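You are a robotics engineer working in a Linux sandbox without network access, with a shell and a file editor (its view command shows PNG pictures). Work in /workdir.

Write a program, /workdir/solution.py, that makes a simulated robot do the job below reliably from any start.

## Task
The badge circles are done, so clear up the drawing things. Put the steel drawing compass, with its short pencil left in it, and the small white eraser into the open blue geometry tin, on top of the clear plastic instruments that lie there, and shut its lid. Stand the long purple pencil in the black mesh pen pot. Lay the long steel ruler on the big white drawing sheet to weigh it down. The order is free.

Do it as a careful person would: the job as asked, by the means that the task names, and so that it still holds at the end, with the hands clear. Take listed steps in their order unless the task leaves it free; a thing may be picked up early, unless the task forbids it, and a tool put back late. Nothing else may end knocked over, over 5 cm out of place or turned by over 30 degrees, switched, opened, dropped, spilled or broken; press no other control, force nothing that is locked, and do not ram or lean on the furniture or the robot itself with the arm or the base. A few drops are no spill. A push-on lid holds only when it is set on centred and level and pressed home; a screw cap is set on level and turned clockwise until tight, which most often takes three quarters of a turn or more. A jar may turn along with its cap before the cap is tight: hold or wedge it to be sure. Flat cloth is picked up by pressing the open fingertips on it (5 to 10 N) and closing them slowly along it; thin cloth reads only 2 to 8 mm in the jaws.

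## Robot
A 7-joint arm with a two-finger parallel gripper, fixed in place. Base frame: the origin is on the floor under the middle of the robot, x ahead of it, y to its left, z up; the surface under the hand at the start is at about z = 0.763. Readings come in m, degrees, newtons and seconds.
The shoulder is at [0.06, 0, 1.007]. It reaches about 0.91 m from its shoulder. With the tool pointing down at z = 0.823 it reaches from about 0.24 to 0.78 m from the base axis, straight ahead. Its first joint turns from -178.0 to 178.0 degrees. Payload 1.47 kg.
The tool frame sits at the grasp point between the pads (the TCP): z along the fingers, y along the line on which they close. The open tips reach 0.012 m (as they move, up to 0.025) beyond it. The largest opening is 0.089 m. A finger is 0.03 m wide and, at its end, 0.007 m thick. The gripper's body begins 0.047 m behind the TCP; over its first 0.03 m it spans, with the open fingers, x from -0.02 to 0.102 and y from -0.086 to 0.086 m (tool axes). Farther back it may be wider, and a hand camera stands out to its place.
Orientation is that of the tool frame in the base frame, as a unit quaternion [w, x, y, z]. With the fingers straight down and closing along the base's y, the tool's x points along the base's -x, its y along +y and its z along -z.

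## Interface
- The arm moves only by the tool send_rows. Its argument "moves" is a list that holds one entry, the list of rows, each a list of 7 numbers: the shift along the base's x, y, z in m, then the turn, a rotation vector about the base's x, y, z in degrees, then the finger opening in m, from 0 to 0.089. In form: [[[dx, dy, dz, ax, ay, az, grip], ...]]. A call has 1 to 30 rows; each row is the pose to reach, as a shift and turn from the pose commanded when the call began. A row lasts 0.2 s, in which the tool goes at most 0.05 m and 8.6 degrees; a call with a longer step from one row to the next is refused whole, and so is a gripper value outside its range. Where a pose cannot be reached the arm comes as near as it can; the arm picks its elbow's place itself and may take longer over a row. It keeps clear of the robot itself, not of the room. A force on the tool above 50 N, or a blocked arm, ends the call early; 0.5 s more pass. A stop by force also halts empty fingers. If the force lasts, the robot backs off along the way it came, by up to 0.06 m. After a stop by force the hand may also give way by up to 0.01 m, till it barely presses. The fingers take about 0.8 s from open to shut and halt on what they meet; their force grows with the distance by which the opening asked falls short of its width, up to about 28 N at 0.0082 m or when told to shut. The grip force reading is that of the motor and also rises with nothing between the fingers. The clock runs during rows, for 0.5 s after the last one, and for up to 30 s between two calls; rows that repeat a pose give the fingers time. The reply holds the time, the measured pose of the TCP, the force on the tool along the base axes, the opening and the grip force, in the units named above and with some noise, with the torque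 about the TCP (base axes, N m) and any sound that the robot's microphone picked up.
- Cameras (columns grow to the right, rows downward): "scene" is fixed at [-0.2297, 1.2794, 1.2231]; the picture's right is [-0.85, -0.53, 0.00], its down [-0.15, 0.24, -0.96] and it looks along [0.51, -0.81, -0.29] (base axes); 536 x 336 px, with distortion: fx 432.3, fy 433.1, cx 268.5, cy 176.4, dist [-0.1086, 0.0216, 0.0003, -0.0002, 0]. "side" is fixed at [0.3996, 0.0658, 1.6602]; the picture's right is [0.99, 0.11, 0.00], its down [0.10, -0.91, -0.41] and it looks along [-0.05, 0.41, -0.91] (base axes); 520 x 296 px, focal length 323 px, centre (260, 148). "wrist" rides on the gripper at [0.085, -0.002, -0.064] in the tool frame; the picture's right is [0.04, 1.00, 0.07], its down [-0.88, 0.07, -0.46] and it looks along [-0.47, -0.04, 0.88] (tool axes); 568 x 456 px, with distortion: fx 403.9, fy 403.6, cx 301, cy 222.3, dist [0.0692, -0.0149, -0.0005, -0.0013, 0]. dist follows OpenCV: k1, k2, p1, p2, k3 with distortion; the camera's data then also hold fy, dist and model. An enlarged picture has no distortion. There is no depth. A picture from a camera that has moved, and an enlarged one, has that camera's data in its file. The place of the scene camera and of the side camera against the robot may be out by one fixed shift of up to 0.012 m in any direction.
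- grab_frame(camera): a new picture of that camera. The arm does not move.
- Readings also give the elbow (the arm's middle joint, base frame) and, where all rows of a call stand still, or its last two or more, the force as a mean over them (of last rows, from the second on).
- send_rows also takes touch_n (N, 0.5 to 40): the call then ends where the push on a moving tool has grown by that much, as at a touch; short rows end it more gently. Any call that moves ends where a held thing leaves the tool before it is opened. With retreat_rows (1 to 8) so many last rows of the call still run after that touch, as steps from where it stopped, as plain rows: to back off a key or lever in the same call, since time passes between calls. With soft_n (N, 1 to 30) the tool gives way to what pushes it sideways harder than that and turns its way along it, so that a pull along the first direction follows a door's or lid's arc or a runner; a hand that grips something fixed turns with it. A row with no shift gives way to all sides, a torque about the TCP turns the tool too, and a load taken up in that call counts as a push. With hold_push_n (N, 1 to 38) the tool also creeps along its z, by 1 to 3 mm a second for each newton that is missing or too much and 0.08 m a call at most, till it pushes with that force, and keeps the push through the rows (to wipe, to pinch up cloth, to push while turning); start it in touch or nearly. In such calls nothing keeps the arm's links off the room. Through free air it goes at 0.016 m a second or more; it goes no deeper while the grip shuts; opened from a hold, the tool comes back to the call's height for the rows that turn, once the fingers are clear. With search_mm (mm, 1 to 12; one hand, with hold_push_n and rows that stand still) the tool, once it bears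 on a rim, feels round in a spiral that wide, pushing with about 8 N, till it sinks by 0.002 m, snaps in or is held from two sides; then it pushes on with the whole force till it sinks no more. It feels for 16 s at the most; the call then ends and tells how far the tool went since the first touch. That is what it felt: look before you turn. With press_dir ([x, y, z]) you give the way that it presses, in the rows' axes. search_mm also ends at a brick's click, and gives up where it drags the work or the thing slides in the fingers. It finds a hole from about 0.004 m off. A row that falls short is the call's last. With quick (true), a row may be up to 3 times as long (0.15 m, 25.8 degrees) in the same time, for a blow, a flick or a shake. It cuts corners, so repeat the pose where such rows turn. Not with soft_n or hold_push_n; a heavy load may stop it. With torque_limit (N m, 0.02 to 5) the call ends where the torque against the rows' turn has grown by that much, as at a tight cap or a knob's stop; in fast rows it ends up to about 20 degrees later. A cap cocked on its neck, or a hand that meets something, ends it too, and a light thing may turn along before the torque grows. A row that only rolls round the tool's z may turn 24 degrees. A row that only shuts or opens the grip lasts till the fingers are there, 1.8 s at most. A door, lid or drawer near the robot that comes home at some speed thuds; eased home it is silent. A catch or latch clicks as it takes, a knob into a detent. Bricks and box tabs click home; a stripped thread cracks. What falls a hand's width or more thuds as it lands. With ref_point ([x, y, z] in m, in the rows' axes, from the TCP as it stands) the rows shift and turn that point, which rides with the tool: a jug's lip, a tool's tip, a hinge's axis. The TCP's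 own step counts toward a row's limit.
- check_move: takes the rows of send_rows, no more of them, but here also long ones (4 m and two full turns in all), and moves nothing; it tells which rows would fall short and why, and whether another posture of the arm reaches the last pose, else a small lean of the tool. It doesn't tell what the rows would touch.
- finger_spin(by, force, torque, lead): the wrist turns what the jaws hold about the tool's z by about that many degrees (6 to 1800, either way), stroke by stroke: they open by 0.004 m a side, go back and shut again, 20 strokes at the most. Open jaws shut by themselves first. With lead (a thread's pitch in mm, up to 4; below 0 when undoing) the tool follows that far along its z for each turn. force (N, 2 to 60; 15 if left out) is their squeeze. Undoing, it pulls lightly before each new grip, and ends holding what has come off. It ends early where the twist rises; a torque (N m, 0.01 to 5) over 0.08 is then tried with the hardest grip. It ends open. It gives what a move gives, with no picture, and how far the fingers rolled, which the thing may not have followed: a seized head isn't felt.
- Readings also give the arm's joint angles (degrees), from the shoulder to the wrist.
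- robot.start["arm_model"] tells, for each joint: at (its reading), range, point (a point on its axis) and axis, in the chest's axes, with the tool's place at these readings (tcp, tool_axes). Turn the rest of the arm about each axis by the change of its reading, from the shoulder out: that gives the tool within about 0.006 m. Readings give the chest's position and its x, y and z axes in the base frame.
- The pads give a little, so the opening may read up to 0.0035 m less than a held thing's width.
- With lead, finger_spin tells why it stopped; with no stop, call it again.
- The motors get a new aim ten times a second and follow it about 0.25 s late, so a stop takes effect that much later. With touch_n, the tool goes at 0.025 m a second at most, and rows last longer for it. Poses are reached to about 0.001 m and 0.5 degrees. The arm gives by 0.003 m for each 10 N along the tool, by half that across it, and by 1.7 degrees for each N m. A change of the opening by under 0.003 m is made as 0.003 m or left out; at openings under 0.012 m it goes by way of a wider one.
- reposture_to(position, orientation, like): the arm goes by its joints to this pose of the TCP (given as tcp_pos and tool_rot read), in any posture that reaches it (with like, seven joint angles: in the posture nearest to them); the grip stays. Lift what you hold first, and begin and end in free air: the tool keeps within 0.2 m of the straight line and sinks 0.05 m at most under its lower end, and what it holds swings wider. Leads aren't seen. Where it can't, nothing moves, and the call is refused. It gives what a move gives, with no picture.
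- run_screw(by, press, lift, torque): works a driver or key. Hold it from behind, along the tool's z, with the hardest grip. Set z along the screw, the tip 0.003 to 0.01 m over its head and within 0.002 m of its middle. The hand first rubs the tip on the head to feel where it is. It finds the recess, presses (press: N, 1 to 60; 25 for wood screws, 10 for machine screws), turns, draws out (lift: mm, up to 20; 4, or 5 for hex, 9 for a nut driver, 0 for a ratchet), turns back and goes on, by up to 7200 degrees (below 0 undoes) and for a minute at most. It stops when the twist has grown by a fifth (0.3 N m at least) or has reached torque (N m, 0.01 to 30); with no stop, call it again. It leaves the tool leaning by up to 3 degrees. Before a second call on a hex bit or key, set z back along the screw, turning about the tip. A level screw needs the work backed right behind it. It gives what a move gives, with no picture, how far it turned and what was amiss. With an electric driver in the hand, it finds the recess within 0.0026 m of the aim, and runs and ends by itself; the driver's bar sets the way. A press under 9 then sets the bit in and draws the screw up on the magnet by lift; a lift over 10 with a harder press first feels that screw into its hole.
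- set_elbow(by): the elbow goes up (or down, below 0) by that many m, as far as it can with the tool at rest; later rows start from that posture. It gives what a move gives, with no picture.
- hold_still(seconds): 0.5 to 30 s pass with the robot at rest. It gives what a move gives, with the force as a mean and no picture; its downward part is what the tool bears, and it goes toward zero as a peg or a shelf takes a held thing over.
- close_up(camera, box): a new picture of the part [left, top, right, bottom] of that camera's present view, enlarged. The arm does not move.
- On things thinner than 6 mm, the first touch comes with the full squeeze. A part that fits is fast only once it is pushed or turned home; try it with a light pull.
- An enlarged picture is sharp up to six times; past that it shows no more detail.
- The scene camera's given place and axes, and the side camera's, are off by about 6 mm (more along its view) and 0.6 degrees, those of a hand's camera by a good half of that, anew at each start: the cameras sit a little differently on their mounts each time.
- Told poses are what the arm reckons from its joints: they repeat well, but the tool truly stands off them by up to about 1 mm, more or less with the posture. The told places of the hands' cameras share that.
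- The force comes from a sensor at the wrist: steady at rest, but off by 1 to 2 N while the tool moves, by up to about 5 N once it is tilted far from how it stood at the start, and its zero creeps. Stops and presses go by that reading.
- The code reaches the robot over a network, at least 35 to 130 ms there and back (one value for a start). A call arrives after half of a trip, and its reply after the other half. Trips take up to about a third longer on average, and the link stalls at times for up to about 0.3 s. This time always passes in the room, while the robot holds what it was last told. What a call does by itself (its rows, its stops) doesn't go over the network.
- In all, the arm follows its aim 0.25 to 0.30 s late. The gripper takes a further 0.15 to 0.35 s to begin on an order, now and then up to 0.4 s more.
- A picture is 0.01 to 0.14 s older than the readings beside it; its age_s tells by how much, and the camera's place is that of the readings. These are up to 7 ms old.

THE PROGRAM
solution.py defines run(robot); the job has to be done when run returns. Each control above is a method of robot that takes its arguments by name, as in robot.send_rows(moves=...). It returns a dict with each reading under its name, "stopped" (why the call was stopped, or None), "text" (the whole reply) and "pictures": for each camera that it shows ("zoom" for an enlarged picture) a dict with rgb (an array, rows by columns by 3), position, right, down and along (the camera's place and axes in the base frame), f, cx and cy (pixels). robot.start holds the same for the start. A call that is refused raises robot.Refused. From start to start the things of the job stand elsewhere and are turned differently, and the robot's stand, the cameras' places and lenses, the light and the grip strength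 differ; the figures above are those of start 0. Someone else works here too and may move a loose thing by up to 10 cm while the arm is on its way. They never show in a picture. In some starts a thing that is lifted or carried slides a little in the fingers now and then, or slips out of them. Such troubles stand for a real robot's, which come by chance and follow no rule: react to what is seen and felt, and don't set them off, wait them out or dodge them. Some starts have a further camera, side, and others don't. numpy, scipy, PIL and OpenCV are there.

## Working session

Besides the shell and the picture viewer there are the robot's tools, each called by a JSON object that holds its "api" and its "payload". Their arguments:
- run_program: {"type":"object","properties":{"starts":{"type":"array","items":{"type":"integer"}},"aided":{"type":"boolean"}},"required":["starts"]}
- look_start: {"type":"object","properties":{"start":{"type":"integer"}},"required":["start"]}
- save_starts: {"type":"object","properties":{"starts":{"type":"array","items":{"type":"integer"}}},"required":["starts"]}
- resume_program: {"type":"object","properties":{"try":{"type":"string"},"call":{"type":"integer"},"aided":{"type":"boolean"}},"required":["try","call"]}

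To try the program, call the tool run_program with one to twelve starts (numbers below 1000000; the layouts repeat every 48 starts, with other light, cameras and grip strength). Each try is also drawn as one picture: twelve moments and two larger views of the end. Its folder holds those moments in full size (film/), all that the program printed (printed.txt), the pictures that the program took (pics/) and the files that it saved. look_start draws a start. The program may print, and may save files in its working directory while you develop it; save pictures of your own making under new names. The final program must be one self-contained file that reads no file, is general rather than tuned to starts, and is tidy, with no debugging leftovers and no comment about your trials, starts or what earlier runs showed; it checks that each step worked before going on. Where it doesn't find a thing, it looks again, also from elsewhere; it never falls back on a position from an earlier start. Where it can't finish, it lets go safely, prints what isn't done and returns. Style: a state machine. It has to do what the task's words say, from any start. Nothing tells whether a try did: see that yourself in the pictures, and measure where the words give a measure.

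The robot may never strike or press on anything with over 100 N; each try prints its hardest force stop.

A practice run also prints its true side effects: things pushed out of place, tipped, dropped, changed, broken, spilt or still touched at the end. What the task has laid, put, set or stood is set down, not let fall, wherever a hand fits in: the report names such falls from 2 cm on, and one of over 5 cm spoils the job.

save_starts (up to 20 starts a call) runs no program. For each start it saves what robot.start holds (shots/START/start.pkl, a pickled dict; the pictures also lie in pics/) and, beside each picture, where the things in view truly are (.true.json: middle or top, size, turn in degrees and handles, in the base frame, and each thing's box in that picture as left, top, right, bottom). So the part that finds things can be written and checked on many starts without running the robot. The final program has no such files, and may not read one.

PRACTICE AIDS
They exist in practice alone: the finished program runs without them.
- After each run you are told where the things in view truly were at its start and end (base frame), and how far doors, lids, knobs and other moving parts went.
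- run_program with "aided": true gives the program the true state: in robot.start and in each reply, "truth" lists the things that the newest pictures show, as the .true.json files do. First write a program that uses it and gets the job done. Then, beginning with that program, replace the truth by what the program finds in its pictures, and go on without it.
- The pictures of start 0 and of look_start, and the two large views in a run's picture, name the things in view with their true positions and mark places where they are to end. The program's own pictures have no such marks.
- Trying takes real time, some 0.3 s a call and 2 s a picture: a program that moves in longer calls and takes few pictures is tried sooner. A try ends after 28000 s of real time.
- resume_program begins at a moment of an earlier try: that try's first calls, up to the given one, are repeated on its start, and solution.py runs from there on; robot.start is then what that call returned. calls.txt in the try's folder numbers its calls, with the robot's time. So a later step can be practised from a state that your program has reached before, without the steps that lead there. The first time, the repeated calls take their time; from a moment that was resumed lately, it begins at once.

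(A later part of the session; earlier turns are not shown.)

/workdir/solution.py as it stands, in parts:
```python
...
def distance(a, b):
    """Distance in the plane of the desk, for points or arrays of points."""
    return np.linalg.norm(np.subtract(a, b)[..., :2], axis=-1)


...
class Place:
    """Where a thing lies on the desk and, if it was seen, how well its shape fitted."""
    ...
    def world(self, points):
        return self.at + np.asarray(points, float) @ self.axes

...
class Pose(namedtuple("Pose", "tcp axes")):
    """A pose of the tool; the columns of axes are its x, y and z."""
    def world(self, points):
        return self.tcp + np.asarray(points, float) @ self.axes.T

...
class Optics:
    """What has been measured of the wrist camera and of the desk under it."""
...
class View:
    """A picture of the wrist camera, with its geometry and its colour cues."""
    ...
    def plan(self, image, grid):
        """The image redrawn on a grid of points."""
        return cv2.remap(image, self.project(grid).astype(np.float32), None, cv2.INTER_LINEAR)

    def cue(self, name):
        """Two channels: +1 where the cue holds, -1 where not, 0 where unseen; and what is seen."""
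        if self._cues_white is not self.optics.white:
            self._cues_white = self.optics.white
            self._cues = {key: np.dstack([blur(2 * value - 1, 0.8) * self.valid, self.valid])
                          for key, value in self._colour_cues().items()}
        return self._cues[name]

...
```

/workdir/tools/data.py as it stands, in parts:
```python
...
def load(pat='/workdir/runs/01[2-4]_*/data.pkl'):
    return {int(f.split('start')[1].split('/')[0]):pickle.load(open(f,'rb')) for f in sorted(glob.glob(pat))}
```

View /workdir/tmp/final_a.png

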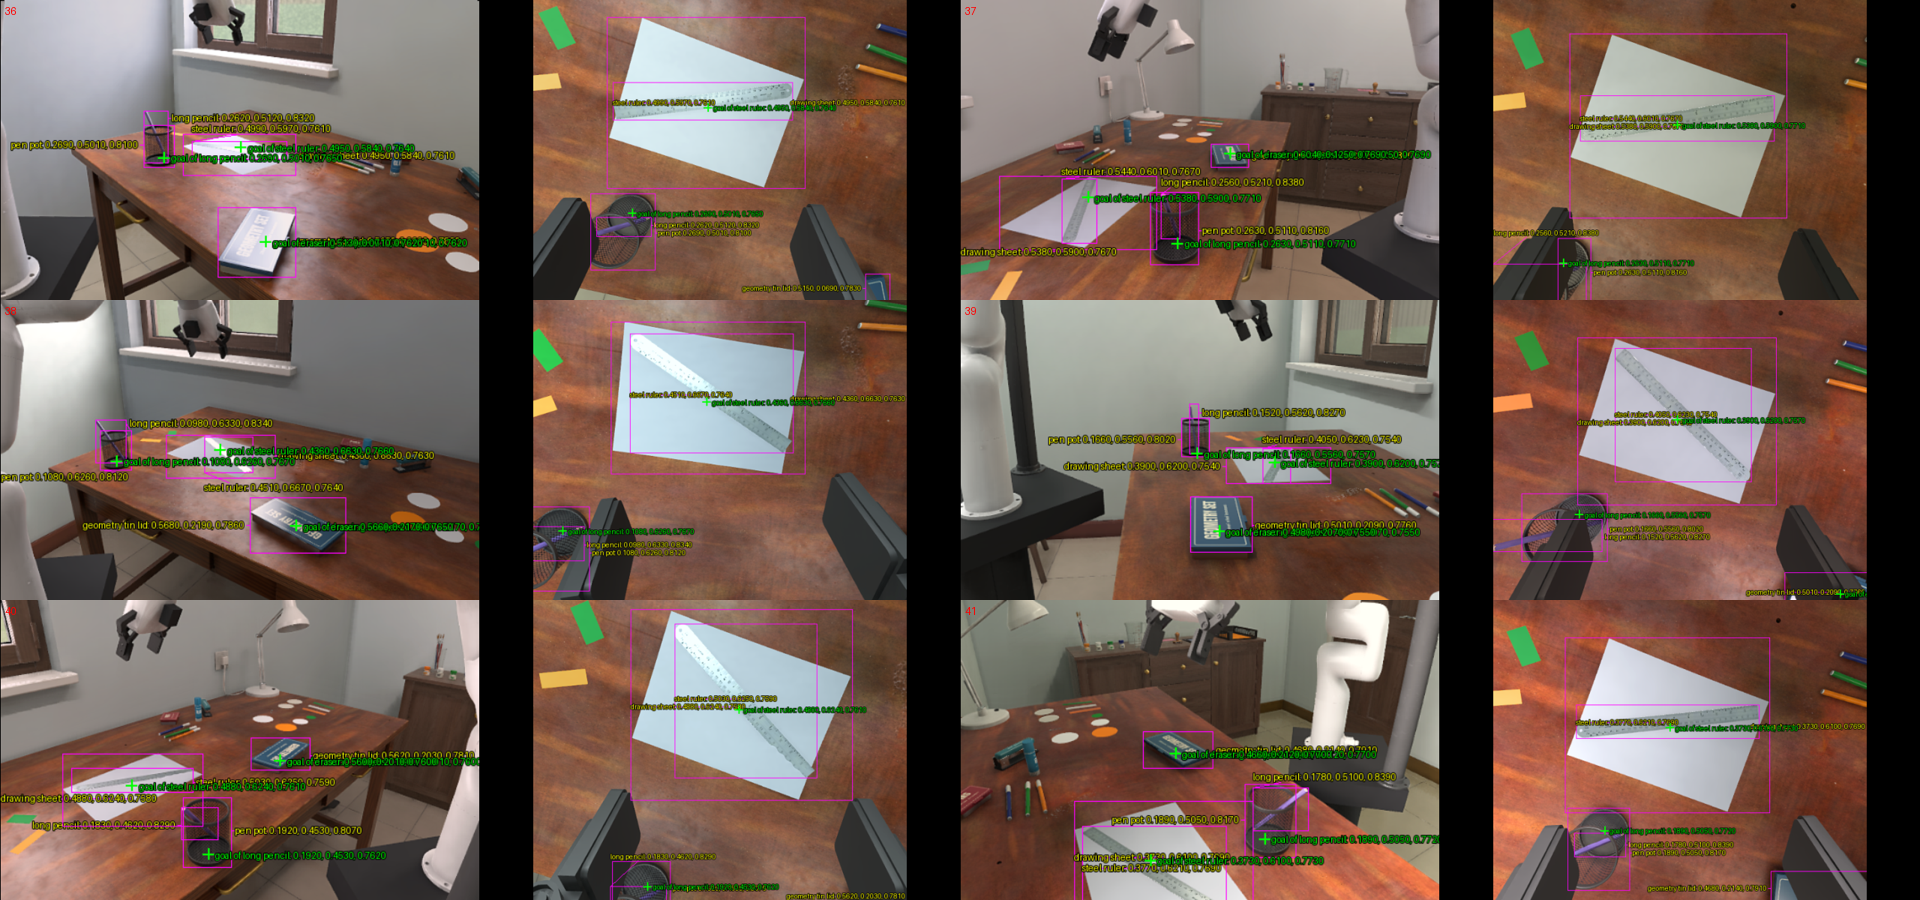

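View /workdir/tmp/final_b.png

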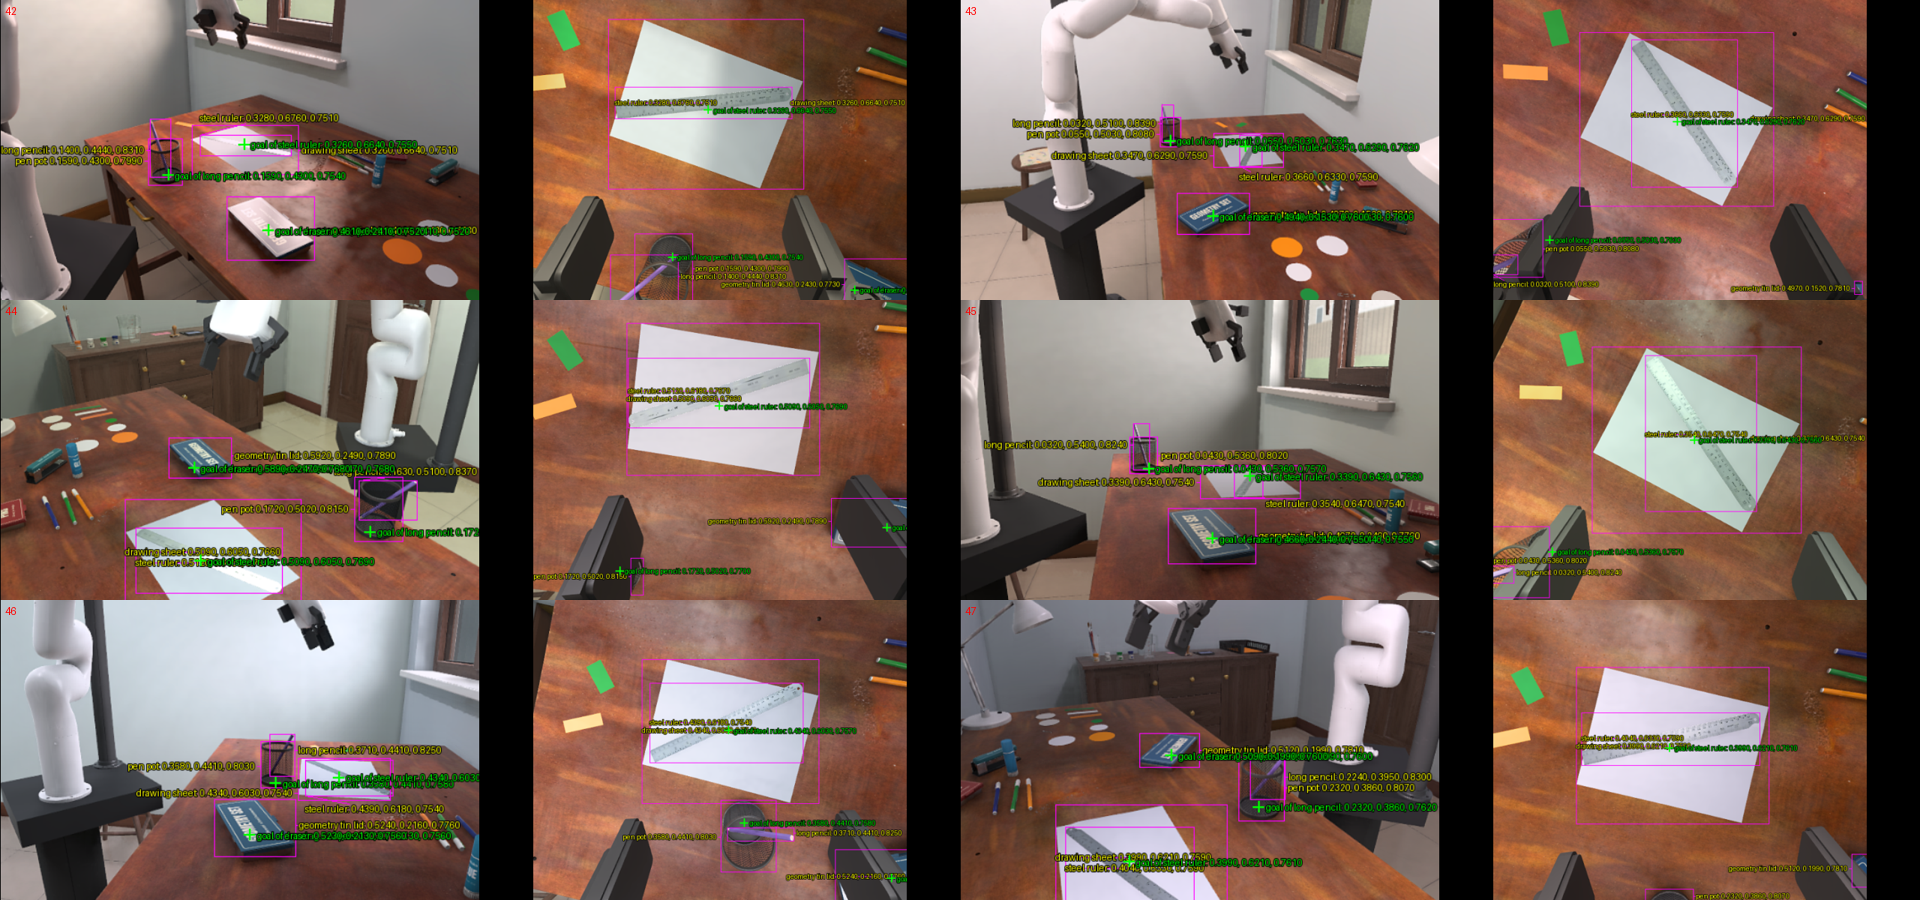

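```bash
cd /workdir; python3 - <<'E'
import glob, json, numpy as np, cv2
from PIL import Image, ImageDraw
import solution as S
tins={36:(0.512,0.071,0.762,68),37:(0.602,0.126,0.769,149),38:(0.564,0.217,0.765,127),39:(0.498,0.207,0.755,129),40:(0.559,0.201,0.76,134),41:(0.466,0.212,0.77,144),42:(0.461,0.237,0.752,131),43:(0.493,0.153,0.76,73),44:(0.588,0.247,0.768,126),45:(0.465,0.243,0.755,144),46:(0.522,0.213,0.756,158),47:(0.506,0.193,0.76,91)}
W=Image.new('RGB',(3*520,4*260))
for k,(s,t) in enumerate(tins.items()):
    tin=S.Place(t[:3],t[3]); best=None
    xs,ys=np.meshgrid(np.arange(-0.13,0.13,0.0005),np.arange(0.065,-0.065,-0.0005))
    grid=tin.world(np.stack([xs,ys,np.full_like(xs,0.008)],-1))
    for f in sorted(glob.glob(f'runs/055_start{s}/pics/*_wrist.png')):
        j=json.load(open(f[:-4]+'.json')); j['rgb']=np.array(Image.open(f).convert('RGB'))
        pos=np.array(j['position'])
        if abs(pos[2]-t[2]-0.36)>0.02 or S.distance(pos,tin.at)>0.08: continue
        v=S.View(j,S.Optics(),S.Pose(pos+np.array([0,0,1.]),np.eye(3)),0.08)
        p=v.plan(v.rgb,grid); blue=v.plan(v.cue('blue'),grid)[90:200,100:420,0].mean()
        if blue<-0.5: best=(f,p)
    im=Image.fromarray(best[1]); ImageDraw.Draw(im).text((4,4),f"{s} {best[0][-13:]}",fill=(255,255,0))
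    W.paste(im,((k%3)*520,(k//3)*260))
W.save('tmp/tins.png')
E
md5sum solution.py
```

```text
22fd12131f6a2844d5988b9e34cb7035  solution.pyTraceback (most recent call last):
  File "<stdin>", line 17, in <module>
TypeError: 'NoneType' object is not subscriptable
```

```bash
cd /workdir; cat runs/055_start38/pics/107_wrist.json | head -c 600; echo; python3 - <<'E'
import glob, json, numpy as np, cv2
from PIL import Image, ImageDraw
import solution as S
tins={36:(0.512,0.071,0.762,68),37:(0.602,0.126,0.769,149),38:(0.564,0.217,0.765,127),39:(0.498,0.207,0.755,129),40:(0.559,0.201,0.76,134),41:(0.466,0.212,0.77,144),42:(0.461,0.237,0.752,131),43:(0.493,0.153,0.76,73),44:(0.588,0.247,0.768,126),45:(0.465,0.243,0.755,144),46:(0.522,0.213,0.756,158),47:(0.506,0.193,0.76,91)}
W=Image.new('RGB',(3*520,4*260))
for k,(s,t) in enumerate(tins.items()):
    tin=S.Place(t[:3],t[3]); best=None
    xs,ys=np.meshgrid(np.arange(-0.13,0.13,0.0005),np.arange(0.065,-0.065,-0.0005))
    grid=tin.world(np.stack([xs,ys,np.full_like(xs,0.008)],-1))
    for f in sorted(glob.glob(f'runs/055_start{s}/pics/*_wrist.png')):
        j=json.load(open(f[:-4]+'.json')); j['rgb']=np.array(Image.open(f).convert('RGB'))
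        pos=np.array(j['position'])
        if abs(pos[2]-t[2]-0.36)>0.03 or S.distance(pos,tin.at)>0.1: continue
        v=S.View(j,S.Optics(),S.Pose(pos+np.array([0,0,1.]),np.eye(3)),0.08); v.valid[:]=1
        p=v.plan(v.rgb,grid); blue=v.plan(v.cue('blue'),grid)[90:200,100:420,0].mean()
        if blue<0: best=(f,p)
    if best is None: print(s,'none'); continue
    im=Image.fromarray(best[1]); ImageDraw.Draw(im).text((4,4),f"{s} {best[0][-13:]}",fill=(255,255,0))
    W.paste(im,((k%3)*520,(k//3)*260))
W.save('tmp/tins.png')
E
```

```text
{"position": [0.7197, 0.3312, 1.0495], "right": [0.3429, -0.9392, 0.02], "down": [-0.9386, -0.3435, -0.0332], "along": [0.0381, -0.0073, -0.9993], "f": 388.6, "cx": 274.5, "cy": 221.6, "fy": 388.9, "dist": [0.1, -0.0395, -0.0021, 0.0004, 0], "model": "radial", "age_s": 0.031}
```

View /workdir/tmp/tins.png

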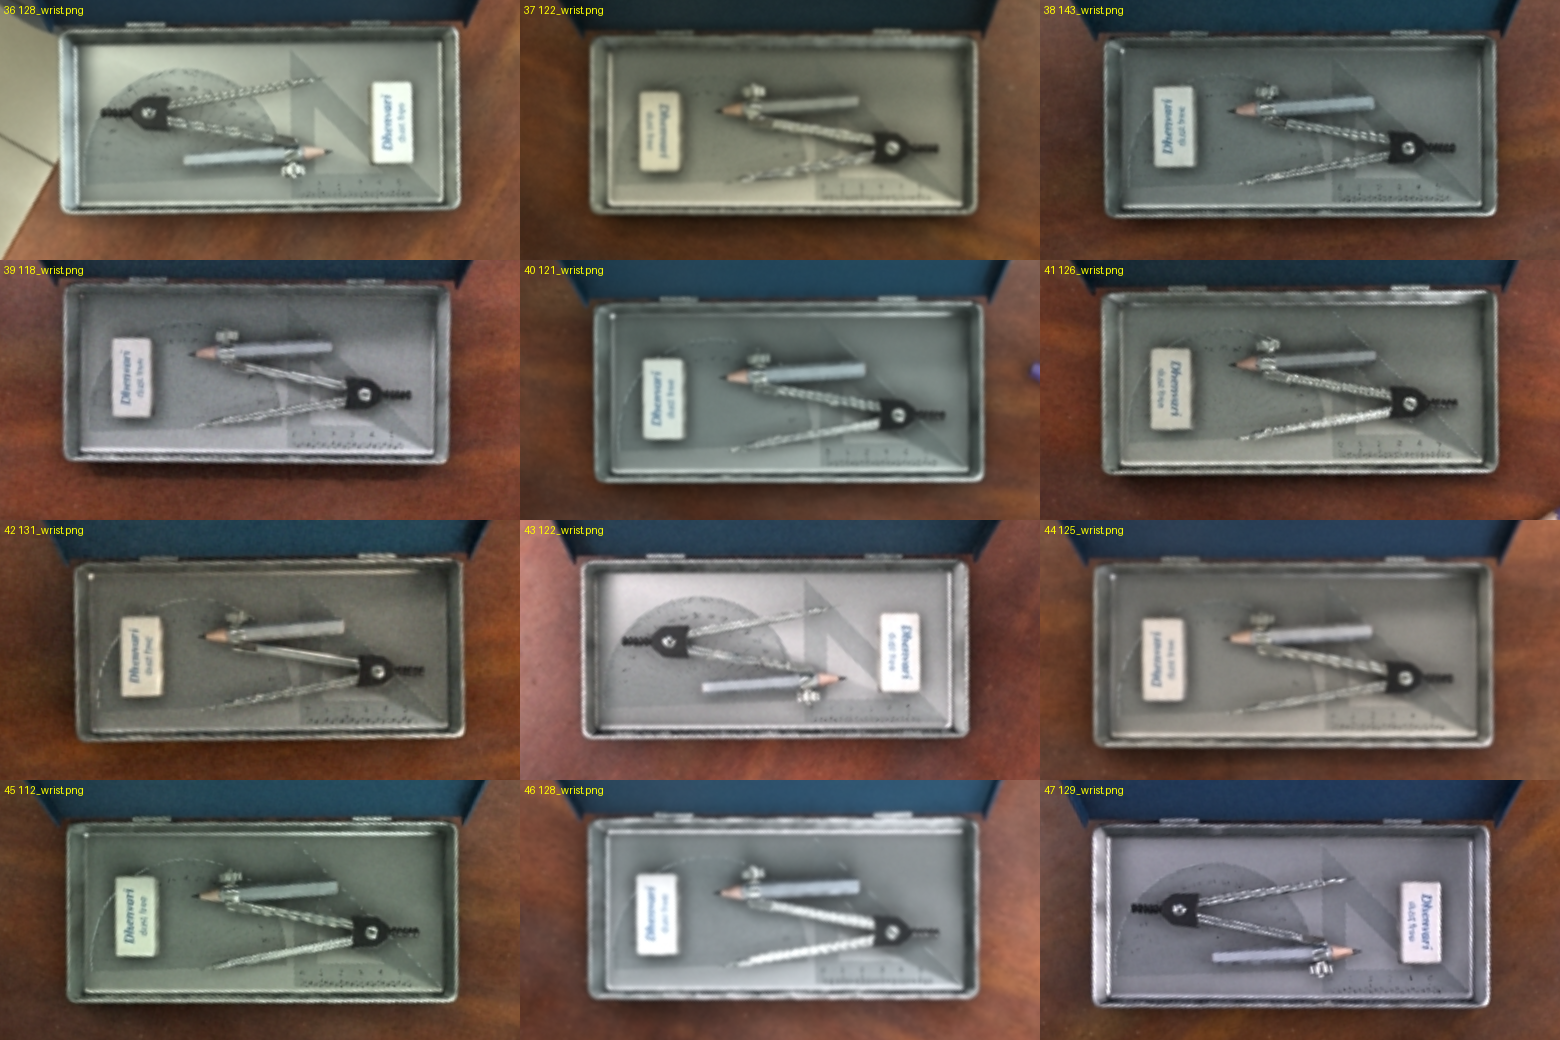

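```bash
cd /workdir; md5sum solution.py; cat src/[a-e]_*.py | md5sum; tail -4 solution.py
```

```text
22fd12131f6a2844d5988b9e34cb7035  solution.py
22fd12131f6a2844d5988b9e34cb7035  -


def run(robot):
    Job(robot).run()
```

View /workdir/runs/055_start44/film.png

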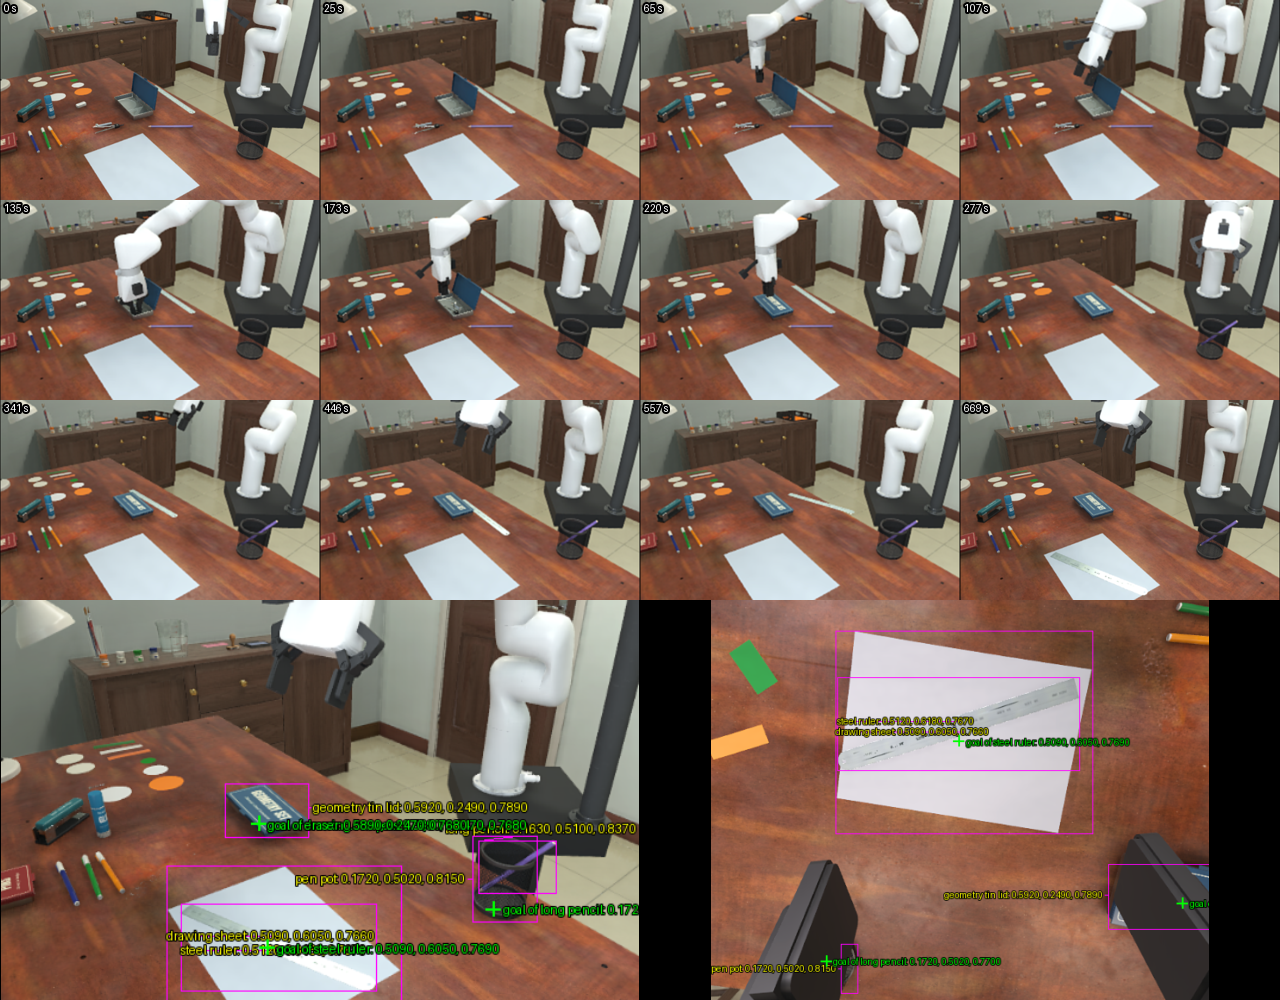

